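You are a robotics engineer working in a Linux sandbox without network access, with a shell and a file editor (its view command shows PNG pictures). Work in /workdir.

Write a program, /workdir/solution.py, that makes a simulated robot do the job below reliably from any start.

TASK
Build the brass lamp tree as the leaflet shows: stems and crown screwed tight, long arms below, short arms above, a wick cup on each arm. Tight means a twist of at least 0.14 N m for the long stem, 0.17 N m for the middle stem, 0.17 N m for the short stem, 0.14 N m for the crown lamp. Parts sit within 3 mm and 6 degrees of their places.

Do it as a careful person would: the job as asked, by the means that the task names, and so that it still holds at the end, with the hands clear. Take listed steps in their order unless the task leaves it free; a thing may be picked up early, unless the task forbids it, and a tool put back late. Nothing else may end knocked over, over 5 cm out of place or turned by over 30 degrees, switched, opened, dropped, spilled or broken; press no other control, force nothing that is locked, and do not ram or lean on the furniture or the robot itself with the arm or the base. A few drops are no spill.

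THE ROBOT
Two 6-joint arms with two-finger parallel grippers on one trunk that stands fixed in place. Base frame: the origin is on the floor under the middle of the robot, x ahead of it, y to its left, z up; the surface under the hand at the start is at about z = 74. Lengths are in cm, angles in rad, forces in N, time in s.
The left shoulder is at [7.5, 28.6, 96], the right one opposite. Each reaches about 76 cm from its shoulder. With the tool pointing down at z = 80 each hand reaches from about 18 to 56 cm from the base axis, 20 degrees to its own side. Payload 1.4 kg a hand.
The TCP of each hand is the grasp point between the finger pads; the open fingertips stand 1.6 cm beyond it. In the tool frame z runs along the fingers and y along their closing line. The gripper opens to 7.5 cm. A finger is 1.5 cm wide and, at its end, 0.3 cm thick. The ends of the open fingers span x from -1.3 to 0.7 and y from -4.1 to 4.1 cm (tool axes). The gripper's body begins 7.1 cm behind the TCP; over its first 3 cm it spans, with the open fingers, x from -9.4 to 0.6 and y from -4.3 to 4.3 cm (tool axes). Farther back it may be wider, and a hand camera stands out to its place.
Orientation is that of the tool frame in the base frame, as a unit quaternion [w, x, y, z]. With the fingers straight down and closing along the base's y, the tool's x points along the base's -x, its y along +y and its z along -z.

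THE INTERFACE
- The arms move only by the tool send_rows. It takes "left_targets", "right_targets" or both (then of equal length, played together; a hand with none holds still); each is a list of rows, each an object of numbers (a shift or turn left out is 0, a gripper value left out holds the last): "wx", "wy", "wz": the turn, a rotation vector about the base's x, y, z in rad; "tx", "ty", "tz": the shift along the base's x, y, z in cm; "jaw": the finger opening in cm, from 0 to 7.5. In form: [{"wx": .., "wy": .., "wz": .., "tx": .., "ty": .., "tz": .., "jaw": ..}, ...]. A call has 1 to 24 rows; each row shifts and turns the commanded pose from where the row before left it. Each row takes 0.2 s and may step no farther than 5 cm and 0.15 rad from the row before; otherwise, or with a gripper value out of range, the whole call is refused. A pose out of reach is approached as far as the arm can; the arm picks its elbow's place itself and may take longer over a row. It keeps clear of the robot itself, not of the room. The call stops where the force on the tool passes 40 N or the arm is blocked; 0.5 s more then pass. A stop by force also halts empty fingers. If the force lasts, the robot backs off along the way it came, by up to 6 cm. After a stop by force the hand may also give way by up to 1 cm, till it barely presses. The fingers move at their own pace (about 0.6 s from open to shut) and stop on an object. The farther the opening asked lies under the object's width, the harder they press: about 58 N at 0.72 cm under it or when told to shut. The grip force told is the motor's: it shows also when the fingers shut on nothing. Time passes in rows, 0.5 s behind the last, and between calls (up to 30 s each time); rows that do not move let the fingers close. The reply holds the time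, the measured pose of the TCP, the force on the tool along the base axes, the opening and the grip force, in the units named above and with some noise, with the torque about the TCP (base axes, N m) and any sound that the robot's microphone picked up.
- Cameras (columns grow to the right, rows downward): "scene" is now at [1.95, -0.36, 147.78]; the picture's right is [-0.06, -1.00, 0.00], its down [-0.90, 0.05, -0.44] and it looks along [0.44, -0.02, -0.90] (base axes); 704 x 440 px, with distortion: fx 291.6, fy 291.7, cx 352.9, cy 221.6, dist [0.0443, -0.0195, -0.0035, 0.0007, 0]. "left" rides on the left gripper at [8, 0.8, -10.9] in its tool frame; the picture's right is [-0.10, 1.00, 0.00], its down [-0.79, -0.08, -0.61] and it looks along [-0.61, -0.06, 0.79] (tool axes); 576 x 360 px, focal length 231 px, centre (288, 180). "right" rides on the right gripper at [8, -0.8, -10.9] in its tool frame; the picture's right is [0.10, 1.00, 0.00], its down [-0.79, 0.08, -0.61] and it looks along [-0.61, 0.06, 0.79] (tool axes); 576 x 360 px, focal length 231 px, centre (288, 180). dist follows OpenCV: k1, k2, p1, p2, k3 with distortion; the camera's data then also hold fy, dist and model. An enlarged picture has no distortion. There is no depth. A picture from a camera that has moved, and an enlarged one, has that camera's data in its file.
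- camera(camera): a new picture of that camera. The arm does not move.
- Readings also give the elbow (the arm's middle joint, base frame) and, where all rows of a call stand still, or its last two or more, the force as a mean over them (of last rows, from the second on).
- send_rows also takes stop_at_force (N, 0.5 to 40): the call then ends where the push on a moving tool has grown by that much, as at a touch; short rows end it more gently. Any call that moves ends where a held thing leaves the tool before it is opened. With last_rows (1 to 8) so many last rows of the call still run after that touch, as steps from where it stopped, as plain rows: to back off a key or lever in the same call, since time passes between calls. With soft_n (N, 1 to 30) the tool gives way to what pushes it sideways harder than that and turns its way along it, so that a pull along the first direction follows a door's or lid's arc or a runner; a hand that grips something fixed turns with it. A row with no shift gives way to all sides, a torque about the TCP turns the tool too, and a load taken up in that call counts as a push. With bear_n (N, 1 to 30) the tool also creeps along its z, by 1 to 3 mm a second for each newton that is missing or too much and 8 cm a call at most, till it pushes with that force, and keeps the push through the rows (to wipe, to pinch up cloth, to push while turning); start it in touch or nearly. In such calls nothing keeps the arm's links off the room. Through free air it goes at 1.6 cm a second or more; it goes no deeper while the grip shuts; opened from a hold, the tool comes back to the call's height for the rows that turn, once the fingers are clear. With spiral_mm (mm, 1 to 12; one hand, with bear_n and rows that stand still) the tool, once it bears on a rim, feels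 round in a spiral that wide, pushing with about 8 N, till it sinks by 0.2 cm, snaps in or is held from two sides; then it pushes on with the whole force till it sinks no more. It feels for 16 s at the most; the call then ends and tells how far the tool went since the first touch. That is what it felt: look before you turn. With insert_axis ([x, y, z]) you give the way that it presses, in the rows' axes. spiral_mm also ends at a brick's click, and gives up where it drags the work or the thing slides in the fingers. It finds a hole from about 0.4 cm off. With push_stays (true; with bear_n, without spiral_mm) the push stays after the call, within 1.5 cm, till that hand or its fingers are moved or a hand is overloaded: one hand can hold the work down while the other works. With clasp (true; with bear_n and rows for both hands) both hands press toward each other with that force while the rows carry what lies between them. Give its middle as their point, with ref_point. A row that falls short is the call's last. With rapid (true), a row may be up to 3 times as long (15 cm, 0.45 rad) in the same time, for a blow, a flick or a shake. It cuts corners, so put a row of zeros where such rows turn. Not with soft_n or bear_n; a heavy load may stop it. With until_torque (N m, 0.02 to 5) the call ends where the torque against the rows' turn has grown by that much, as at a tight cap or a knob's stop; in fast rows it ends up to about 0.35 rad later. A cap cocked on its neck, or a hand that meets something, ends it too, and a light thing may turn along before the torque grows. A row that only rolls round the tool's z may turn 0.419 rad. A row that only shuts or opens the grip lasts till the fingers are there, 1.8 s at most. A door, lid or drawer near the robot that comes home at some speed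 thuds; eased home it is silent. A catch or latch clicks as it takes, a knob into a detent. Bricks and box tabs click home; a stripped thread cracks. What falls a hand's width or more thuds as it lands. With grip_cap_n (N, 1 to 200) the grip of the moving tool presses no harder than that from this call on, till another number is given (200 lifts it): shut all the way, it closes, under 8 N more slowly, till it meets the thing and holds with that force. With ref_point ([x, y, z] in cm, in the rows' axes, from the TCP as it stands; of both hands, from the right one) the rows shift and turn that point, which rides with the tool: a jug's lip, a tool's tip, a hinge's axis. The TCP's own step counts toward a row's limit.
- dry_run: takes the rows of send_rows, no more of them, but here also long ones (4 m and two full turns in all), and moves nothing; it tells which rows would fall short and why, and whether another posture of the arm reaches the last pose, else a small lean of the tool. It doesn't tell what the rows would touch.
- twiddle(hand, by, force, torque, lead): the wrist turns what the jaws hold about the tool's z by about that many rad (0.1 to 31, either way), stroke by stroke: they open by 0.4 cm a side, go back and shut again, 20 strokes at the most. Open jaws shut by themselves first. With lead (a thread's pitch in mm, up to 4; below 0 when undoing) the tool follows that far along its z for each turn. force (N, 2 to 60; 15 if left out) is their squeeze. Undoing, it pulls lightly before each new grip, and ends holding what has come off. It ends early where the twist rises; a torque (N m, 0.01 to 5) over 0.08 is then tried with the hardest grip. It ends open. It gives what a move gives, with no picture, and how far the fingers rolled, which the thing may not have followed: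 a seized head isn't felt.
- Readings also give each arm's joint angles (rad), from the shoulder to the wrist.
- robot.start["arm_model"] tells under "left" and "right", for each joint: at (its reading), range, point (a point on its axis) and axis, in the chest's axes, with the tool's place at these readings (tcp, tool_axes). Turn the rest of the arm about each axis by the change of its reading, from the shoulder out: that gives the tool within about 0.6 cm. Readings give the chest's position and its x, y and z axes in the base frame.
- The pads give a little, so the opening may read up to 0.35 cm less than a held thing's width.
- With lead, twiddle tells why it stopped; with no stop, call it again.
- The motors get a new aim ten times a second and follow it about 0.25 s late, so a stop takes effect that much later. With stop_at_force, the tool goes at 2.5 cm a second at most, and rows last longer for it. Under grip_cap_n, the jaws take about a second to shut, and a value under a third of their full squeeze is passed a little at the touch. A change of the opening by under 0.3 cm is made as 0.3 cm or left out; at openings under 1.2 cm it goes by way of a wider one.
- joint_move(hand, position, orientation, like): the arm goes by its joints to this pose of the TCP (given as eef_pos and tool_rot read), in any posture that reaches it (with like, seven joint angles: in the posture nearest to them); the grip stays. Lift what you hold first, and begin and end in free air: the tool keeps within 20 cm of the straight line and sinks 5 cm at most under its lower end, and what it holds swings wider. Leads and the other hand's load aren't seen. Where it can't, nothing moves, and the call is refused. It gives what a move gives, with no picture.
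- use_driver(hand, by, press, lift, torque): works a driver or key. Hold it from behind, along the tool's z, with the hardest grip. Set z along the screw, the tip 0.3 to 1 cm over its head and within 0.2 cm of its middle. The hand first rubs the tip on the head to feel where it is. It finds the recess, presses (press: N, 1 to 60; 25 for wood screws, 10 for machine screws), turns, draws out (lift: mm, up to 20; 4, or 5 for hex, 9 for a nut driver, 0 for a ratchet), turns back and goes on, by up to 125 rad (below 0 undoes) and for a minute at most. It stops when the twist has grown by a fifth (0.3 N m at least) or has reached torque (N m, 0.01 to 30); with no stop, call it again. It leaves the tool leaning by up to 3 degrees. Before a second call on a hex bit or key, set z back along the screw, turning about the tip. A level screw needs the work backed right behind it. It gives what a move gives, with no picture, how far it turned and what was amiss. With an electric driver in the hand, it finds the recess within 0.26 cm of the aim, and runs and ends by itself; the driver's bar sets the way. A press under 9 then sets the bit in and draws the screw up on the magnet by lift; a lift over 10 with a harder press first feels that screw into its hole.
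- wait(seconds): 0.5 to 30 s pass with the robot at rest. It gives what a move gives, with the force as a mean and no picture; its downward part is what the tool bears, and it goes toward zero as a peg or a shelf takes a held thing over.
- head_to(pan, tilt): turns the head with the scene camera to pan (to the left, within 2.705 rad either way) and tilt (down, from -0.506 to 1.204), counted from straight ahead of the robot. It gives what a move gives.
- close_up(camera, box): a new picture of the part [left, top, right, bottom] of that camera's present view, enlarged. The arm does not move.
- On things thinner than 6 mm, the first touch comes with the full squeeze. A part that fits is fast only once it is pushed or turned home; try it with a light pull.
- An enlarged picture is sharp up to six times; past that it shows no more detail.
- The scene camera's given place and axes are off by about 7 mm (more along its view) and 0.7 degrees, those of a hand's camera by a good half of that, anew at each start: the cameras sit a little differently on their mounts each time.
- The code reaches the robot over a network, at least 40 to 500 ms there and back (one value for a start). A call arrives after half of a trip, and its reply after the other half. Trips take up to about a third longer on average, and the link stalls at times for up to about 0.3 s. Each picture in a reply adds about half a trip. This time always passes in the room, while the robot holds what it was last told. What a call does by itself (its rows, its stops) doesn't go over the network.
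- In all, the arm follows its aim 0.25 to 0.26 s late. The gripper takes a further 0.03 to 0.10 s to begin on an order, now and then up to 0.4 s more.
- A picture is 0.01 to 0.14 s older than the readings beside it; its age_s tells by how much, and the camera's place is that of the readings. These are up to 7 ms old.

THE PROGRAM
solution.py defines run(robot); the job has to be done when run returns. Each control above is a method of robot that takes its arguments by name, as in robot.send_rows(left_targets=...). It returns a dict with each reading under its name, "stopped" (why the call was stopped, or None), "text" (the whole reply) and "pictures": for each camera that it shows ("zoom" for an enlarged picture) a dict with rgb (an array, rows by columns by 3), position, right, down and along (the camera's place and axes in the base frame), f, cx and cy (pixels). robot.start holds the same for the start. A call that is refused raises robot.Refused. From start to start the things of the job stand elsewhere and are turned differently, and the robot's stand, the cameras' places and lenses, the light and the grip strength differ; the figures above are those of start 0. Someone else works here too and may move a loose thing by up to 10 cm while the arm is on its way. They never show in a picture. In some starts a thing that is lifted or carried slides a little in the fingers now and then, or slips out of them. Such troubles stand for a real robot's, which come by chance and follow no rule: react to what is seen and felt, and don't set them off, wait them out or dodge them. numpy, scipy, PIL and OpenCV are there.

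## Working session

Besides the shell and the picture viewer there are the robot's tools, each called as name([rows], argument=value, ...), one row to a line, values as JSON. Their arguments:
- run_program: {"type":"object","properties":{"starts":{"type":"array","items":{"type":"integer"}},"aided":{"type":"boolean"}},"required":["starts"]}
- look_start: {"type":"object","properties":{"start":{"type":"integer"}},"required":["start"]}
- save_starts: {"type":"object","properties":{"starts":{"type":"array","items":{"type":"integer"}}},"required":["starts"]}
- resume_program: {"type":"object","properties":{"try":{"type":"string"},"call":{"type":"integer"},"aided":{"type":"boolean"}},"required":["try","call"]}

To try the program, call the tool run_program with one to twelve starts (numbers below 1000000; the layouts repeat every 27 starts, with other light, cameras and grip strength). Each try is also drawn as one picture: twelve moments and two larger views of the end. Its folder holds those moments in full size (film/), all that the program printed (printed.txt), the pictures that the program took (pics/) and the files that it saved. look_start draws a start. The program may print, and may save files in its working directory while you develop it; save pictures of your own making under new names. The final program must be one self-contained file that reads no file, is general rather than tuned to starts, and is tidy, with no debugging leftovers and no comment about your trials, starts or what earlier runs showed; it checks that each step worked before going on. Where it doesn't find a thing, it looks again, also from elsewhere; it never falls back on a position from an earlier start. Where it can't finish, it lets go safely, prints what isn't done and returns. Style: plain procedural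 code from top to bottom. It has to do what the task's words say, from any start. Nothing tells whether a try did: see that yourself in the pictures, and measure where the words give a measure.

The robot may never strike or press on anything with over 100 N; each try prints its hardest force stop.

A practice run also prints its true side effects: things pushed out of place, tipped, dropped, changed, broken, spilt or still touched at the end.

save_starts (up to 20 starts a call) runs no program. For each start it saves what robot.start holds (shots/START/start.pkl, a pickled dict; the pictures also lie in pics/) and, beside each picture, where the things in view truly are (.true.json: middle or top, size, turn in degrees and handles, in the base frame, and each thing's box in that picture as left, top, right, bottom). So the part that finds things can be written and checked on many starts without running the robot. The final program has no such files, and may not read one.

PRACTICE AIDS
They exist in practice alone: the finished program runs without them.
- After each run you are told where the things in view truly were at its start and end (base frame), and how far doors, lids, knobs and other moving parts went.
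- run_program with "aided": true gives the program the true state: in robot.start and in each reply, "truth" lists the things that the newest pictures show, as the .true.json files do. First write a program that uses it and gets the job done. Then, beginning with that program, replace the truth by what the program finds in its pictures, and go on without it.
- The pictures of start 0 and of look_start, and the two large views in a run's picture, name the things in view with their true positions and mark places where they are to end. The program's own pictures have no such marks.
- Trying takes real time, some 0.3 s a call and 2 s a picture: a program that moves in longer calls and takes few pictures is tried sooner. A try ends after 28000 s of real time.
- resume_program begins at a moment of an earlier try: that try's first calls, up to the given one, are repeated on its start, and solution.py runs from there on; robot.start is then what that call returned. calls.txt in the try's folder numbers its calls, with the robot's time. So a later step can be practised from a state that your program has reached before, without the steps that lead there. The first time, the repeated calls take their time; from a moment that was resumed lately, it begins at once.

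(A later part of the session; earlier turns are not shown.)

```bash
cd /workdir && cat src/10_base.py src/20_solids.py src/30_shapes.py
```

```text
import os

os.environ.setdefault("OPENBLAS_NUM_THREADS", "1")

import cv2
import numpy as np
from scipy.interpolate import CubicSpline
from scipy.sparse.csgraph import dijkstra
from scipy.spatial.distance import cdist
from scipy.spatial.transform import Rotation

cv2.setNumThreads(1)

TABLE = 74.0
SIDE = {"left": 1, "right": -1}
OTHER = {"left": "right", "right": "left"}
UP = np.array([0.0, 0.0, 1.0])
RANDOM = np.random.default_rng(0)


# ---------------------------------------------------------------- poses (4 x 4, or stacks of them)

def rot(vector):
    return cv2.Rodrigues(np.array(vector, float))[0]


def rotvec(R):
    return Rotation.from_matrix(R).as_rotvec()


def pose(R=None, at=(0, 0, 0)):
    R, at = np.eye(3) if R is None else R, np.asarray(at, float)
    T = np.zeros(np.broadcast_shapes(R.shape[:-2], at.shape[:-1]) + (4, 4))
    T[..., :3, :3], T[..., :3, 3], T[..., 3, 3] = R, at, 1
    return T


def shift(x, y, z):
    return pose(at=np.stack(np.broadcast_arrays(x, y, z), -1))


def turn(axis, angle):
    """A turn about x, y or z (axis 0, 1 or 2)."""
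    i, j = (axis + 1) % 3, (axis + 2) % 3
    T = np.zeros(np.shape(angle) + (4, 4))
    T[..., axis, axis] = T[..., 3, 3] = 1
    T[..., i, i] = T[..., j, j] = np.cos(angle)
    T[..., j, i] = np.sin(angle)
    T[..., i, j] = -T[..., j, i]
    return T


def inverse(T):
    R = np.swapaxes(T[..., :3, :3], -1, -2)
    return pose(R, -(R @ T[..., :3, 3:])[..., 0])


def apply(T, points):
    if T.ndim == 2:
        return np.asarray(points) @ T[:3, :3].T + T[:3, 3]
    return np.asarray(points) @ np.swapaxes(T[..., :3, :3], -1, -2) + T[..., None, :3, 3]


def moved(T, by):
    T = T.copy()
    T[..., :3, 3] += by
    return T


def nudged(T, step):
    """T shifted by step[:3] and turned about its own origin by step[3:]."""
    return pose(rot(step[3:]) @ T[:3, :3], T[:3, 3] + step[:3])


def difference(T, origin):
    """The step that nudges origin to T."""
    return np.r_[T[:3, 3] - origin[:3, 3], rotvec(T[:3, :3] @ origin[:3, :3].T)]


def norm(v):
    return np.sqrt(np.einsum("...i,...i", v, v))


def unit(v):
    v = np.asarray(v, float)
    return v / (norm(v)[..., None] + 1e-12)


def angle_between(a, b):
    return np.arccos(np.clip(np.sum(unit(a) * unit(b), -1), -1, 1))


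def swing(a, b):
    """The least rotation that takes direction a to direction b."""
    return rot(unit(np.cross(a, b)) * angle_between(a, b))


def wrap(angle, period=2 * np.pi):
    return (angle + period / 2) % period - period / 2


# ---------------------------------------------------------------- solids: outlines, edges and distances

def outline_normals(outline):
    """Side vectors and outward normals of a closed outline."""
    sides = np.roll(outline, -1, 0) - outline
    sense = np.sign(np.sum(outline[:, 0] * sides[:, 1] - outline[:, 1] * sides[:, 0]))
    return sides, unit(sense * np.c_[sides[:, 1], -sides[:, 0]])


def fractions(length, spacing):
    count = max(1, int(round(length / spacing)))
    return (np.arange(count) + 0.5) / count


def edge_rows(points, tangent, normal_a, normal_b):
    return np.hstack(np.broadcast_arrays(points, tangent, normal_a, normal_b))


def lathe(profile, at=(0, 0, 0), spacing=0.14):
    """A turned solid; its profile (radius, height) runs from the axis round to the axis."""
    profile = np.array(profile, float)
    sides, normals = outline_normals(profile)
    edges, flanks = [], []
    for i, (r, z) in enumerate(profile):
        if r > 0:
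            a = 2 * np.pi * fractions(2 * np.pi * r, spacing * max(1, r / 2))
            out = np.c_[np.cos(a), np.sin(a), 0 * a]
            faces = [n[0] * out + n[1] * UP for n in (normals[i - 1], normals[i])]
            edges.append(edge_rows(r * out + z * UP + at, np.cross(UP, out), *faces))
        if abs(normals[i, 0]) > 0.05 and r + sides[i, 0] / 2 > 0:
            flanks += [np.r_[profile[i] + f * sides[i], normals[i]] for f in fractions(norm(sides[i]), spacing)]
    radius = profile[:, 0].max()
    rings = apply(turn(2, np.arange(20) * np.pi / 10), np.insert(profile, 1, 0, 1)).swapaxes(0, 1) + at
    return {"outline": profile, "at": np.array(at, float), "edges": np.vstack(edges), "flanks": np.array(flanks),
            "slices": np.hstack([rings[:-1], rings[1:]])[sides[:-1, 1] > 0],
            "box": np.array([[-radius, -radius, profile[:, 1].min()], [radius, radius, profile[:, 1].max()]]) + at}


def plate(outline, y_from, y_to, spacing=0.14):
    """A flat solid with the outline (x, z) between two values of y."""
    outline = np.array(outline, float)
    corners, sides, normals = (np.insert(a, 1, 0, 1) for a in (outline, *outline_normals(outline)))
    across = np.array([0.0, 1.0, 0.0])
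    edges = []
    for i, corner in enumerate(corners):
        along = corner + fractions(norm(sides[i]), spacing)[:, None] * sides[i]
        edges.append(edge_rows(along + y_from * across, unit(sides[i]), normals[i], -across))
        edges.append(edge_rows(along + y_to * across, unit(sides[i]), normals[i], across))
        ys = y_from + (y_to - y_from) * fractions(y_to - y_from, spacing)
        edges.append(edge_rows(corner + ys[:, None] * across, across, normals[i - 1], normals[i]))
    ys = np.linspace(y_from, y_to, int((y_to - y_from) / 0.2) + 2)
    return {"outline": outline, "edges": np.vstack(edges), "slices": corners + ys[:, None, None] * across,
            "box": np.array([corners.min(0) + y_from * across, corners.max(0) + y_to * across])}


def block(xs, ys, zs, spacing=0.5):
    return plate([(xs[0], zs[0]), (xs[1], zs[0]), (xs[1], zs[1]), (xs[0], zs[1])], *ys, spacing)


def distance_table(solid):
    """Signed distances round a solid's outline, with the table's corner and cell size."""
    if "table" not in solid:
        outline = solid["outline"]
        cell = max(0.02, np.ptp(outline, axis=0).max() / 400)
        corner = outline.min(0) - 0.8
        inside = np.zeros(((np.ptp(outline, axis=0) + 1.6) / cell).astype(int)[::-1], np.uint8)
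        for mirror in ((1, 1), (-1, 1)) if "at" in solid else ((1, 1),):
            cv2.fillPoly(inside, [np.round((outline * mirror - corner) / cell * 16).astype(np.int32)], 1, shift=4)
        depth, gap = (cv2.distanceTransform(m, cv2.DIST_L2, 0) for m in (inside, 1 - inside))
        solid["table"] = ((gap - np.maximum(depth - 1, 0)) * np.float32(cell), corner, cell)
    return solid["table"]


def solid_distance(solid, points):
    table, corner, cell = distance_table(solid)
    x, y, z = points[..., 0], points[..., 1], points[..., 2]
    if "at" in solid:
        x, z = np.sqrt((x - solid["at"][0]) ** 2 + (y - solid["at"][1]) ** 2), z - solid["at"][2]
    u, v = (x - corner[0]) / cell + 0.5, (z - corner[1]) / cell + 0.5
    column, line = np.clip(u, 0, table.shape[1] - 1), np.clip(v, 0, table.shape[0] - 1)
    d = table[line.astype(int), column.astype(int)] + 0.9 * cell * np.sqrt((u - column) ** 2 + (v - line) ** 2)
    if "at" in solid:
        return d
    beside = np.maximum(solid["box"][0, 1] - y, y - solid["box"][1, 1])
    return np.where((d > 0) & (beside > 0), np.sqrt(d * d + beside * beside), np.maximum(d, beside))


def make_shape(solids, marks=()):
    """A rigid thing of several solids; marks are further edges on its faces."""
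    boxes = np.array([s["box"] for s in solids])
    box = np.array([boxes[:, 0].min(0), boxes[:, 1].max(0)])
    return {"solids": solids, "edges": np.vstack([s["edges"] for s in solids] + list(marks)),
            "box": box, "middle": box.mean(0), "radius": norm(box[1] - box[0]) / 2}


def shape_distance(shape, points):
    if "balls" in shape:
        return (cdist(points, shape["balls"][:, :3]) - shape["balls"][:, 3]).min(1)
    return np.min([solid_distance(s, points) for s in shape["solids"]], 0)


def surface(shape):
    """Points on a shape's edges and turned flanks."""
    round_about = turn(2, np.arange(16) * np.pi / 8)
    return np.vstack([shape["edges"][:, :3]] + [
        solid["at"] + apply(round_about, np.insert(solid["flanks"][:, :2], 1, 0, 1)).reshape(-1, 3)
        for solid in shape["solids"] if "at" in solid])


def skin(shape):
    """Points of a shape's surface, a quarter of a centimetre apart."""
    if "skin" not in shape:
        points = surface(shape)
        shape["skin"] = points[np.unique(np.round(points / 0.25), axis=0, return_index=True)[1]]
    return shape["skin"]


def contour(shape, eye):
    """Points on the edges that face the eye, their tangents, and outward normals (zero on creases)."""
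    points, tangents, a, b = np.split(shape["edges"], 4, 1)
    sight = unit(eye - points)
    face_a, face_b = np.sum(a * sight, 1), np.sum(b * sight, 1)
    rim = face_a * face_b <= 0
    keep = rim | (np.sum(a * b, 1) < 0.7) & (np.minimum(face_a, face_b) > 0.08)
    found = [(points[keep], tangents[keep], ((a + b) * rim[:, None])[keep])]
    for solid in shape["solids"]:
        if "at" in solid:
            e = eye - solid["at"]
            r, z, nr, nz = solid["flanks"].T
            cosine = (r - nz * (e[2] - z) / nr) / (norm(e[:2]) + 1e-9)
            r, z, nr, nz, cosine = (c[abs(cosine) < 1, None] for c in (r, z, nr, nz, cosine))
            for sense in (1, -1):
                angle = np.arctan2(e[1], e[0]) + sense * np.arccos(cosine)
                out = np.hstack([np.cos(angle), np.sin(angle), 0 * angle])
                found.append((r * out + z * UP + solid["at"], nr * UP - nz * out, nr * out + nz * UP))
    return [np.vstack(column) for column in zip(*found)]


def hidden_by(shape, points, eye, margin):
    """Which points the shape, grown by margin, hides from the eye (all in its own frame)."""
    hidden = np.zeros(len(points), bool)
    sight = eye - points + 1e-9
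    if "balls" in shape:
        balls = shape["balls"][norm(shape["balls"][:, :3] - eye) > shape["balls"][:, 3] + 4]
        along = unit(sight) @ (eye - balls[:, :3]).T
        grazed = norm(eye - balls[:, :3]) ** 2 - along ** 2 < (balls[:, 3] * 1.1 + margin + 0.05) ** 2
        return np.any(grazed & (along > 0) & (along < norm(sight)[:, None] + 0.1), 1)
    for solid in shape["solids"]:
        a, b = (solid["box"][0] - margin - points) / sight, (solid["box"][1] + margin - points) / sight
        enter, leave = np.maximum(np.minimum(a, b).max(1), 0), np.minimum(np.maximum(a, b).min(1), 1)
        i = np.flatnonzero((enter < leave) & ~hidden)
        if len(i):
            steps = enter[i, None] + (leave - enter)[i, None] * np.linspace(0.02, 0.98, 20) ** 1.3
            hidden[i] = solid_distance(solid, points[i, None] + steps[..., None] * sight[i, None]).min(1) < margin
    return hidden


# ---------------------------------------------------------------- the kit, in cm

def turned(*profile):
    return make_shape([lathe([(0, profile[0][1]), *profile, (0, profile[-1][1])])])


def slot_marks(T, length=0.49, width=0.275):
    """The edges of a slot's mouth round the origin of T, in a face that looks along its z."""
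    corners = apply(T, [(-length, -width, 0), (length, -width, 0), (length, width, 0), (-length, width, 0)])
    return [edge_rows(corner + fractions(norm(side), 0.1)[:, None] * side, unit(side), T[:3, 2],
                      np.cross(T[:3, 2], unit(side))) for corner, side in zip(corners, np.roll(corners, -1, 0) - corners)]


def hub_shape(radius, slots, bore=0.425):
    """A disc with a bore and with slots that run right through it."""
    mouths = [turn(2, 2 * np.pi * k / slots) @ shift(SLOT_RADIUS, 0, 0) @ face
              for k in range(slots) for face in (shift(0, 0, HUB_HEIGHT), turn(0, np.pi))]
    return make_shape([lathe([(bore, 0), (radius, 0), (radius, HUB_HEIGHT), (bore, HUB_HEIGHT)])],
                      [mark for mouth in mouths for mark in slot_marks(mouth)])


def arm_shape(reach, under, over, half=0.25, tab=0.46, deep=1.72, disc=0.85, pin=0.295, top=1.85):
    """A flat S with a tab that points down under the origin, and a pin that points up at x = reach."""
    def curve(points):
        run = np.r_[0, np.cumsum(norm(np.diff(points, axis=0)))]
        return CubicSpline(run, points)(np.linspace(0, run[-1], int(reach * 4)))

    root = [(-tab, 0.9), (-tab, 0.17 - deep), (0.12 - tab, -deep), (tab - 0.12, -deep), (tab, 0.17 - deep), (tab, 0),
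            (under[0][0], 0)]
    holder = [(0, disc - 0.45), (0.42, disc - 0.45), (0.75, disc - 0.22), (0.75, disc), (pin, disc), (pin, top - 0.1),
              (pin - 0.1, top), (0, top)]
    return make_shape([plate([*root, *curve(under), *curve(over)], -half, half), lathe(holder, (reach, 0, 0), 0.1)])


def rack_shape(pitch=4.2):
    marks = [m for k in range(-3, 4) for m in slot_marks(shift(4.5 - RAIL / 2, k * pitch, 3.2), 0.5, 0.3)]
    return make_shape([plate([(-4.5, 0), (4.5, 0), (4.5, 3.2), (4.5 - RAIL, 3.2), (4.5 - RAIL, BOARD), (-4.5, BOARD)],
                             -14, 14, 0.3)], marks)


def peg_board_shape(pitch=5.5, peg=0.32):
    pegs = [lathe([(0, BOARD), (peg, BOARD), (peg, 2), (0, 2)], (0, k * pitch, 0)) for k in (-1, 0, 1)]
    return make_shape([block((-3, 3), (-8.5, 8.5), (0, BOARD), 0.3), *pegs])


KIT = {"foot": 1, "long stem": 1, "middle stem": 1, "short stem": 1, "four-slot hub": 1, "three-slot hub": 1,
       "long arm": 4, "short arm": 3, "crown": 1, "cup": 7}
WEIGHTS = {"foot": 12, "long stem": 2.0, "middle stem": 1.5, "short stem": 1.0, "four-slot hub": 2.5, "three-slot hub": 2.2,
           "long arm": 0.4, "short arm": 0.3, "crown": 1.0, "cup": 0.3}
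TWISTS = {"long stem": 0.14, "middle stem": 0.17, "short stem": 0.17, "crown": 0.14}
ARM_REACH = {"long arm": 7.4, "short arm": 4.6}
SLOTS = {"four-slot hub": 4, "three-slot hub": 3}
SLOT_RADIUS, HUB_HEIGHT, TAB, STUD, HOLDER = 1.7, 1.8, 1.72, 0.98, 0.85
RAIL, BOARD = 1.75, 0.8
RAIL_SHAPE = make_shape([block((4.5 - RAIL, 4.5), (-14, 14), (0, 3.2))])
SHAPES = {
    "foot": turned((5.8, 0), (6, 0.22), (6, 0.8), (5.55, 1.2), (4.3, 1.7), (2.0, 2.7), (1.29, 3.27), (1.29, 3.8),
                   (0.37, 3.8), (0.37, 4.63), (0.28, 4.77)),
    "long stem": turned((1.04, 0), (1.04, 0.33), (0.87, 0.67), (0.88, 1.7), (1.38, 2.56), (1.39, 3.3), (1.35, 3.88),
                        (0.78, 5.5), (1.08, 5.93), (1.08, 6.4), (0.38, 6.4), (0.38, 9.03), (0.29, 9.17)),
    "middle stem": turned((1.04, 0), (1.04, 0.33), (0.87, 0.67), (0.87, 1.65), (1.16, 2.35), (1.18, 2.84), (1.16, 3.33),
                          (0.78, 4.5), (1.08, 4.93), (1.08, 5.4), (0.38, 5.4), (0.38, 8.03), (0.29, 8.17)),
    "short stem": turned((1.04, 0), (1.04, 0.33), (0.87, 0.67), (0.87, 1.37), (0.97, 2.3), (0.78, 2.7), (1.08, 3.13),
                         (1.08, 3.6), (0.38, 3.6), (0.38, 4.43), (0.29, 4.57)),
    "four-slot hub": hub_shape(2.7, 4),
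    "three-slot hub": hub_shape(2.5, 3),
    "long arm": arm_shape(7.4, [(0.73, 0.48), (1.27, 0.72), (1.92, 0.78), (2.8, 0.41), (3.87, -0.37), (4.8, -0.95),
                                (5.64, -1.17), (6.54, -0.99), (7.33, -0.44), (7.85, 0.13)],
                          [(6.98, 0.46), (6.43, -0.06), (5.59, -0.29), (4.53, 0.21), (3.42, 1.04), (2.5, 1.52),
                           (1.75, 1.66), (0.79, 1.47), (-0.09, 0.93)]),
    "short arm": arm_shape(4.6, [(0.72, 0.56), (0.94, 0.75), (1.21, 0.86), (1.61, 0.68), (2.23, 0.1), (2.95, -0.56),
                                 (3.7, -0.79), (4.36, -0.59), (5.03, 0.13)],
                           [(4.26, 0.47), (3.99, 0.18), (3.7, 0.05), (3.2, 0.32), (2.53, 1.0), (1.81, 1.56),
                            (1.15, 1.7), (0.45, 1.44), (-0.09, 0.91)]),
    "crown": turned((1.05, 0), (1.05, 0.47), (0.89, 1.25), (2.14, 1.64), (2.8, 2.8), (2.61, 2.8), (2.3, 2.25),
                    (1.85, 1.95), (0.45, 1.84), (0.45, 3.3), (0.77, 3.82), (0.29, 4.41), (0.39, 4.71), (0.03, 5.55)),
    "cup": turned((1.02, 0), (1.02, 0.23), (0.69, 0.56), (0.69, 1.15), (1.4, 1.41), (1.95, 2.59), (1.8, 2.59),
                  (1.39, 1.8), (0.5, 1.8), (0.5, 2.1), (0.13, 2.51), (0.07, 2.98)),
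    "rack": rack_shape(),
    "peg board": peg_board_shape(),
}

# The ways each kind may lie on a table, as degrees about its own x and then its own y.
RESTS = {"foot": [(0, 0)], "long stem": [(0, 96), (0, 0)], "middle stem": [(0, 92), (0, 0)],
         "short stem": [(0, 88), (0, 0)], "four-slot hub": [(0, 0), (0, 90)], "three-slot hub": [(0, 0), (0, 90)],
         "long arm": [(0, 6), (90, -4), (-90, -4)], "short arm": [(0, 15), (90, -6), (-90, -6)],
         "crown": [(0, 0), (0, 57), (0, 135)], "cup": [(0, 0), (0, 68), (0, 174)], "rack": [(0, 0)],
         "peg board": [(0, 0)]}


def make_thing(kind, T):
    return {"kind": kind, "shape": SHAPES[kind], "T": T, "parent": None, "troubles": 0}


def lamp_tree():
    """The parts of the whole tree in the leaflet's order, each at its seat on the part that bears it."""
    parts = []

    def add(kind, parent, seat):
        parts.append(dict(make_thing(kind, seat), parent=parent, seat=seat, done=False))
        return parts[-1]

    foot = add("foot", None, np.eye(4))
    long_stem = add("long stem", foot, shift(0, 0, 3.8))
    lower_hub = add("four-slot hub", long_stem, shift(0, 0, 6.4))
    middle_stem = add("middle stem", long_stem, shift(0, 0, 6.4 + HUB_HEIGHT))
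    upper_hub = add("three-slot hub", middle_stem, shift(0, 0, 5.4))
    short_stem = add("short stem", middle_stem, shift(0, 0, 5.4 + HUB_HEIGHT))
    arms = [add(kind, hub, turn(2, 2 * np.pi * k / KIT[kind]) @ shift(SLOT_RADIUS, 0, HUB_HEIGHT))
            for kind, hub in (("long arm", lower_hub), ("short arm", upper_hub)) for k in range(KIT[kind])]
    add("crown", short_stem, shift(0, 0, 3.6))
    for arm in arms:
        add("cup", arm, shift(ARM_REACH[arm["kind"]], 0, HOLDER))
    return parts
```

```bash
cd /workdir && cat src/35_arms.py src/40_fit.py
```

```text
# ---------------------------------------------------------------- the robot's arms
# Joints: base turn, shoulder, elbow, wrist pitch, wrist yaw, roll.

LOWEST = np.array([-2.5, -1.536, 0.30, -1.536, -1.536, -2.059])
HIGHEST = np.array([2.5, 2.06, 3.054, 1.536, 1.536, 2.059])
UPPER_ARM, FOREARM, FOREARM_BEND, WRIST = 26.4, 25.224, 0.2402, 7.4
WRIST_TO_TCP = np.array([4.4, 0, 16.63])
JOINT_AXES = np.array([(0, 0, 1), (0, 1, 0), (0, 1, 0), (0, 1, 0), (-1, 0, 0), (0, 0, 1)], float)
SHOULDERS = {side: shift(6, 30 * sign, 96) for side, sign in SIDE.items()}
WIDE_OPEN = 7.5


def links(base, q):
    """The frames of the six joints and of the tool."""
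    q = np.asarray(q, float)
    frames = [base @ turn(2, q[..., 0])]
    for step in (shift(2, 0, 0) @ turn(1, q[..., 1]), shift(0, 0, UPPER_ARM) @ turn(1, q[..., 2] - FOREARM_BEND),
                 shift(0, 0, FOREARM) @ turn(1, q[..., 3] + FOREARM_BEND), shift(0, 0, WRIST) @ turn(0, -q[..., 4]),
                 turn(2, q[..., 5]), shift(*WRIST_TO_TCP)):
        frames.append(frames[-1] @ step)
    return frames


def forward(base, q):
    return links(base, q)[-1]


def joints_for(base, T):
    """Joint angles for a tool pose; out of reach, the elbow's angle falls below its range."""
    T = inverse(base) @ T
    wrist = T[..., :3, 3] - T[..., :3, :3] @ WRIST_TO_TCP
    azimuth = np.arctan2(wrist[..., 1], wrist[..., 0])
    R = turn(2, -azimuth) @ T
    pitch = np.arctan2(R[..., 0, 2], R[..., 2, 2]) % (2 * np.pi)
    out, up = norm(wrist[..., :2]) - 2 - WRIST * np.sin(pitch), wrist[..., 2] - WRIST * np.cos(pitch)
    cosine = (out ** 2 + up ** 2 - UPPER_ARM ** 2 - FOREARM ** 2) / (2 * UPPER_ARM * FOREARM)
    bend = np.arccos(np.clip(cosine, -1, 1)) - np.maximum(cosine - 1, 0)
    shoulder = np.arctan2(out, up) - np.arctan2(FOREARM * np.sin(bend), UPPER_ARM + FOREARM * np.cos(bend))
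    return np.stack([azimuth, shoulder, bend + FOREARM_BEND, pitch - shoulder - bend - FOREARM_BEND,
                     np.arcsin(np.clip(R[..., 1, 2], -1, 1)), np.arctan2(R[..., 1, 0], R[..., 1, 1])], -1)


def jacobian(base, q):
    frames = links(base, q)
    axes = [frame[..., :3, :3] @ axis for frame, axis in zip(frames, JOINT_AXES)]
    return np.stack([np.concatenate([np.cross(axis, (frames[-1] - frame)[..., :3, 3]), axis], -1)
                     for frame, axis in zip(frames, axes)], -1)


def finger_balls():
    """Balls (x, y, z, radius) that fill a shut finger on the tool's +y side."""
    balls = []
    for z in (1.45, 1.1, 0.7, 0.25, -0.3, -0.95, -1.7, -2.6, -3.7, -5.0, -6.4):
        radius = np.interp(z, (-5, -2.9, -1.35, 1.5), (1.05, 0.62, 0.34, 0.15))
        back = np.interp(z, (-5, -4, -3, 0.12, 1.55), (-9.4, -6.3, -4.6, -1.85, -0.65))
        xs = np.linspace(back + radius, 0.68 - radius, int((0.68 - back) / (2 * radius + 0.08)) + 1)
        balls += [(x, radius, z, radius) for x in xs]
    return np.array(balls)


FINGER_BALLS = finger_balls()
PALM_BALLS = np.array([(x, y, -8.3, 1.4) for x in np.linspace(-8.2, -0.7, 5) for y in np.linspace(-3.1, 3.1, 4)]
                      + [(-4.4, 0, z, 3.1) for z in (-10.5, -13)] + [(-4.4, 0, -16.6, 3.8)]
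                      + [(x, 0, -11.8, 1.1) for x in np.arange(-0.5, 7, 1.4)] + [(7.7, y, -12.5, 2.05) for y in (-0.7, 0.7)])
LINK_BALLS = {1: np.array([(0, 0, z, 4.8) for z in np.arange(2, 28, 4.0)]),
              2: np.array([(-5.8 * (1 - z / FOREARM), 0, z, 4.3) for z in np.arange(1, 26, 3.0)]),
              3: np.array([(0, 0, 3.7, 3.9), (-3.8, 0, 3.5, 3.4), (-4, 0, WRIST, 3.5), (-7, 0, WRIST, 3.5)])}
FINGER_EDGE = np.array([(-4.5, 0.16, -2.99), (-1.79, 0, 0.12), (-0.66, 0.01, 1.46), (-0.49, 0.01, 1.57),
                        (0.48, 0.01, 1.55), (0.59, 0.24, 1.48), (0.69, 0.67, -1.35), (0.76, 1.24, -2.93),
                        (0.78, 2.1, -5.04)])


def gripper_balls(jaw):
    finger = FINGER_BALLS + np.asarray(jaw)[..., None, None] * [0, 0.5, 0, 0]
    palm = np.broadcast_to(PALM_BALLS, np.shape(jaw) + PALM_BALLS.shape)
    return np.concatenate([finger, finger * [1, -1, 1, 1], palm], -2)


def carry_balls(T, balls):
    centres = apply(T, balls[..., :3])
    return np.concatenate([centres, np.broadcast_to(balls[..., 3:], centres.shape[:-1] + (1,))], -1)


def arm_balls(base, q):
    frames = links(base, q)
    return np.concatenate([carry_balls(frames[k], balls) for k, balls in LINK_BALLS.items()], -2)


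def ball_shape(balls):
    centre = balls[:, :3].mean(0)
    return {"solids": [], "balls": balls, "middle": centre, "radius": np.max(norm(balls[:, :3] - centre) + balls[:, 3]),
            "box": np.array([(balls[:, :3] - balls[:, 3:]).min(0), (balls[:, :3] + balls[:, 3:]).max(0)])}


def finger_outlines():
    """The edges of the open fingers that stand out against the room in their own camera."""
    rows = []
    for mirror in ((1, 1, 1), (1, -1, 1)):
        line = (FINGER_EDGE + [0, WIDE_OPEN / 2, 0]) * mirror
        rows += [edge_rows(a + fractions(norm(b - a), 0.15)[:, None] * (b - a), unit(b - a), UP, -UP)
                 for a, b in zip(line, line[1:])]
    return {"solids": [], "edges": np.vstack(rows), "middle": np.zeros(3), "radius": 8}


def camera_mount(side):
    along, right = unit([-0.609, -0.0595 * SIDE[side], 0.791]), unit([-0.0972 * SIDE[side], 0.9953, 0])
    down = unit(np.cross(along, right))
    return pose(np.c_[np.cross(down, along), down, along], (8.0, 0.78 * SIDE[side], -10.93))


# ---------------------------------------------------------------- fitting shapes to the edges in pictures
# A frame is a dict with its pose "T" in its "parent" frame (or the room) and perhaps a "shape".
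# A view is a picture with its pinhole figures and the frame of its camera.

def placed(frame):
    return frame["T"] if frame.get("parent") is None else placed(frame["parent"]) @ frame["T"]


def lineage(frame):
    return [] if frame is None else [frame] + lineage(frame.get("parent"))


def without(frames, frame):
    return [f for f in frames if f is not frame]


def middle(frame):
    return apply(placed(frame), frame["shape"]["middle"])


def make_view(picture, camera):
    return {"rgb": picture["rgb"], "f": picture["f"], "centre": np.array([picture["cx"], picture["cy"]]) - 0.5,
            "camera": camera, "levels": {}}


def project(view, points):
    """Pixels and depths of points of the room."""
    local = apply(inverse(placed(view["camera"])), points)
    depth = np.maximum(local[..., 2], 0.1)
    return view["f"] * local[..., :2] / depth[..., None] + view["centre"], depth


def in_picture(view, pixels, border=2):
    return np.all((pixels > border) & (pixels < np.array(view["rgb"].shape[1::-1]) - 1 - border), -1)


def paint(canvas, view, frame, value, corner=(0, 0)):
    """Fills the silhouette of a frame's shape on a canvas that begins at that corner of the view."""
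    relative = inverse(placed(view["camera"])) @ placed(frame)
    for solid in frame["shape"]["solids"]:
        local = apply(relative, solid["slices"])
        pixels = view["f"] * local[..., :2] / np.maximum(local[..., 2:], 0.5) + view["centre"] - corner
        for outline in np.round(pixels * 8).astype(np.int32):
            cv2.fillPoly(canvas, [cv2.convexHull(outline) if "at" in solid else outline], value, shift=3)
    for x, y, z, radius in carry_balls(relative, frame["shape"].get("balls", np.zeros((0, 4)))):
        if z > radius + 2:
            centre = view["f"] * np.array([x, y]) / z + view["centre"] - corner
            cv2.circle(canvas, centre.astype(int).tolist(), int(view["f"] * (1.2 * radius + 0.1) / z), value, -1)
    return canvas


def hidden_from(eye, points, frames, margin=0.08):
    hidden = np.zeros(len(points), bool)
    if not len(points):
        return hidden
    centre = points.mean(0)
    reach, sight = norm(points - centre).max(), unit(eye - centre)
    for frame in frames:
        offset = middle(frame) - centre
        if norm(offset - sight * max(offset @ sight, 0)) < reach + frame["shape"]["radius"]:
            back = inverse(placed(frame))
            hidden[~hidden] = hidden_by(frame["shape"], apply(back, points[~hidden]), apply(back, eye), margin)
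    return hidden


def visible_edges(view, frame, others, most=420):
    """The contour of a frame's shape, as far as the view shows it."""
    T, eye = placed(frame), placed(view["camera"])[:3, 3]
    local_eye = apply(inverse(T), eye)
    points, tangents, outward = contour(frame["shape"], local_eye)
    room = apply(T, points)
    across_sight = norm(np.cross(tangents, unit(local_eye - points))) > 0.3
    keep = np.flatnonzero(in_picture(view, project(view, room)[0]) & across_sight)
    keep = keep[::1 + len(keep) // (2 * most)]
    keep = keep[~hidden_by(frame["shape"], points[keep], local_eye, -0.025)]
    keep = keep[~hidden_from(eye, room[keep], [o for o in others if o is not frame])]
    return points[keep], tangents[keep], outward[keep]


def edge_geometry(view, frame, edges):
    """Room points, pixels and picture normals of edges, and how a shift in the room moves them."""
    T, camera = placed(frame), placed(view["camera"])
    relative = inverse(camera) @ T
    local = apply(relative, edges[0])
    plane = np.cross(local, edges[1] @ relative[:3, :3].T)
    plane[np.sum(plane * (edges[2] @ relative[:3, :3].T), 1) < 0] *= -1
    plane /= norm(plane[:, :2])[:, None] + 1e-12
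    scale = view["f"] / np.maximum(local[:, 2:], 0.1)
    return apply(T, edges[0]), scale * local[:, :2] + view["centre"], plane[:, :2], scale * plane @ camera[:3, :3].T


def against_background(view, frame, edges, pixels, normals, others):
    """Which edges have something other than brass behind them."""
    cell = 0.07 * view["f"] / project(view, middle(frame))[1]
    beyond = pixels / cell + 2 * normals
    corner = beyond.min(0) - 1
    canvas = np.zeros((beyond.max(0) - corner + 2).astype(int)[::-1], np.uint8)
    coarse = dict(view, f=view["f"] / cell, centre=view["centre"] / cell)
    for thing in [frame] + [o for o in others if o is not frame and norm(middle(o) - middle(frame)) < 12]:
        if thing.get("kind") in KIT:
            paint(canvas, coarse, thing, 1, corner)
    column, line = np.round(beyond - corner).astype(int).T
    return (norm(edges[2]) > 0) & (canvas[line, column] == 0) & (frame.get("kind") in KIT)


def colours_at(view, pixels, step):
    """Colours at pixels (rows by columns by 2), from a copy of the picture as coarse as step."""
    level = int(np.clip(np.log2(max(step, 1)) + 0.4, 0, 4))
    levels = view["levels"]
    for k in range(level + 1):
        if k not in levels:
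            levels[k] = cv2.pyrDown(levels[k - 1]) if k else cv2.GaussianBlur(view["rgb"], (0, 0), 0.6)
    where = (pixels / 2 ** level).astype(np.float32)
    return cv2.remap(levels[level], where, None, cv2.INTER_LINEAR, borderMode=cv2.BORDER_REPLICATE).astype(np.float32)


def yellowness(rgb):
    """About 0.7 on brass, 0.35 on wood and 0 on the table, the leaflet and the robot."""
    warm = (rgb[..., 0] + rgb[..., 1]) / 2
    return (warm - rgb[..., 2]) / (warm + 6)


def contrast(a, b):
    change = a - b
    grey = (change[..., 0] + change[..., 1] + change[..., 2]) / 3
    brightness = (a[..., 1] + b[..., 1]) / 2
    return np.sqrt((grey ** 2 + 1.5 * norm(change - grey[..., None]) ** 2) * 100 / (brightness + 20))


def edge_strength(inner, outer, beyond, along, is_rim):
    """0 to 1: how much colours look like the sides of an edge; a rim is yellow within, but not beyond."""
    strength = np.maximum(contrast(inner, outer) - 0.8 * along - 1.5, 0)
    fall = np.clip((yellowness(inner) - yellowness(outer)) / 0.2 + 0.4, 0, 1)
    plain = np.clip((0.55 - yellowness(beyond)) / 0.15, 0, 1)
    return strength / (strength + 8) * np.where(is_rim, 0.2 + 0.8 * fall * plain, np.float32(0.75))


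def edge_candidates(view, pixels, normals, is_rim, spread):
    """Offsets along each normal at which the picture has an edge, and those edges' strengths."""
    step = max(1.0, spread / 2.5)
    offsets = np.arange(-9, 10) * step
    line = pixels[:, None] + offsets[:, None] * normals[:, None]
    sideways = (normals[:, ::-1] * [step, -step])[:, None]
    one, two = colours_at(view, line + sideways, step), colours_at(view, line - sideways, step)
    colour = (one + two + colours_at(view, line, step)) / 3
    slope = norm(colour[:, 2:] - colour[:, :-2])
    before, here, after = slope[:, :-2], slope[:, 1:-1], slope[:, 2:]
    along = contrast(one, two)[:, 2:-2]
    strength = edge_strength(colour[:, 1:-3], colour[:, 3:-1], colour[:, 4:], along, is_rim[:, None])
    strength *= (here >= before) & (here > after)
    fine = np.clip(0.5 * (after - before) / np.maximum(2 * here - before - after, 1e-6), -0.5, 0.5)
    best = np.argsort(-strength, 1)[:, :4]
    return np.take_along_axis(offsets[2:-2] + fine * step, best, 1), np.take_along_axis(strength, best, 1)


def belief(frame, shift_sigma, turn_sigma):
    """A frame set free for fitting, with how far it may lie from its present pose (parent's axes)."""
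    return frame, frame["T"].copy(), np.diag(1 / np.r_[np.ones(3) * shift_sigma, np.ones(3) * turn_sigma] ** 2)


def fit(pairs, beliefs, others=(), spreads=(0.2, 0.1, 0.05, 0.02)):
    """Moves the freed frames until the shapes lie on the pictures' edges.

    pairs are (view, frame); spreads are the search widths in cm, pass by pass. Returns for each pair the
    share of its visible contour that met an edge and the number of its points, and the poses' covariance.
    """
    index = {id(frame): 6 * k for k, (frame, _, _) in enumerate(beliefs)}
    size = 6 * len(beliefs)
    for spread in spreads:
        terms = []
        for k, (view, frame) in enumerate(pairs):
            edges = visible_edges(view, frame, others)
            if len(edges[0]) >= 6:
                _, pixels, normals, gain = edge_geometry(view, frame, edges)
                width = max(0.8, spread * np.median(norm(gain)))
                is_rim = against_background(view, frame, edges, pixels, normals, others)
                terms.append((k, edges, pixels, width, *edge_candidates(view, pixels, normals, is_rim, width)))
        shares, counts = np.zeros(len(pairs)), np.zeros(len(pairs))
        for narrowing in (1.0, 0.8, 0.6):
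            hessian, gradient = np.zeros((size, size)), np.zeros(size)
            for frame, expected, information in beliefs:
                part = slice(index[id(frame)], index[id(frame)] + 6)
                hessian[part, part] += information
                gradient[part] += information @ difference(expected, frame["T"])
            for k, edges, first_pixels, width, offsets, strengths in terms:
                view, frame = pairs[k]
                points, pixels, normals, gain = edge_geometry(view, frame, edges)
                errors = offsets - np.sum((pixels - first_pixels) * normals, 1)[:, None]
                odds = strengths ** 2 * np.exp(-0.5 * (errors / max(width * narrowing, 0.7)) ** 2)
                total = odds.sum(1)
                trust = total / (total + 0.03)
                shares[k], counts[k] = trust.mean(), len(trust)
                error = (odds * errors).sum(1) / (total + 1e-9)
                scale = np.median(norm(gain))
                weight = trust / max(width * 0.7, 1.0, 0.035 * scale) ** 2 / max(1, len(trust) / 120)
                blocks, columns = [], []
                moving, watching = lineage(frame), lineage(view["camera"])
                for sign, chain, shared in ((1, moving, watching), (-1, watching, moving)):
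                    for link in chain:
                        if id(link) in index and not any(link is s for s in shared):
                            axes = np.eye(3) if link.get("parent") is None else placed(link["parent"])[:3, :3]
                            lever = np.cross(points - placed(link)[:3, 3], gain)
                            blocks += [sign * gain @ axes, sign * lever @ axes]
                            columns += range(index[id(link)], index[id(link)] + 6)
                if blocks:
                    J = np.hstack(blocks)
                    rim = weight * (norm(edges[2]) > 0)  # a silhouette may look a little too wide all round
                    weighted = J.T * weight - np.outer(J.T @ rim, rim) / (rim.sum() + (0.02 * scale) ** -2)
                    hessian[np.ix_(columns, columns)] += weighted @ J
                    gradient[columns] += weighted @ error
            step = np.linalg.solve(hessian, gradient)
            for frame, _, _ in beliefs:
                frame["T"] = nudged(frame["T"], step[index[id(frame)]:][:6])
    return shares, counts, np.linalg.inv(hessian)


def likely_shifts(view, frames, others, reach, count=2):
    """Shifts in the room, across the line of sight and within reach, that bring the frames onto edges."""
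    found = [(frame, visible_edges(view, frame, others, 150)) for frame in frames]
    found = [(frame, edges, *edge_geometry(view, frame, edges)) for frame, edges in found if len(edges[0]) >= 6]
    if not found:
        return [np.zeros(3)]
    points, pixels, normals = (np.vstack([f[k] for f in found]) for k in (2, 3, 4))
    is_rim = np.concatenate([against_background(view, *f[:2], *f[3:5], others) for f in found])
    scale = view["f"] / np.median(project(view, points)[1])
    step = max(1.0, scale * max(0.07, reach / 22))
    span = int(reach * scale / step) + 1
    corner = pixels.min(0) - (span + 2) * step
    cells = np.round((pixels - corner) / step).astype(int)
    grid = corner + step * np.dstack(np.meshgrid(*(np.arange(n + span + 3) for n in cells.max(0))))
    sector = np.round(np.arctan2(normals[:, 1], normals[:, 0]) / (np.pi / 6)).astype(int) % 12
    around = [colours_at(view, grid + step * np.array([np.cos(a), np.sin(a)]), step) for a in np.arange(12) * np.pi / 6]
    score = np.zeros((2 * span + 1, 2 * span + 1), np.float32)
    for k in np.unique(sector):
        along = contrast(around[(k + 3) % 12], around[k - 3])
        both = edge_strength(around[k - 6], around[k], around[k], along, np.array([False, True])[:, None, None])
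        for (u, v), rim in zip(cells[sector == k], is_rim[sector == k]):
            score += both[int(rim), v - span:v + span + 1, u - span:u + span + 1]
    score = cv2.GaussianBlur(score, (0, 0), 0.7)
    peaks = np.argwhere((score == cv2.dilate(score, np.ones((5, 5)))) & (score >= 0.75 * score.max()))
    peaks = sorted(peaks, key=lambda p: -score[p[0], p[1]])[:count]
    return [placed(view["camera"])[:3, :2] @ (p[::-1] - span) * step / scale for p in peaks]
```

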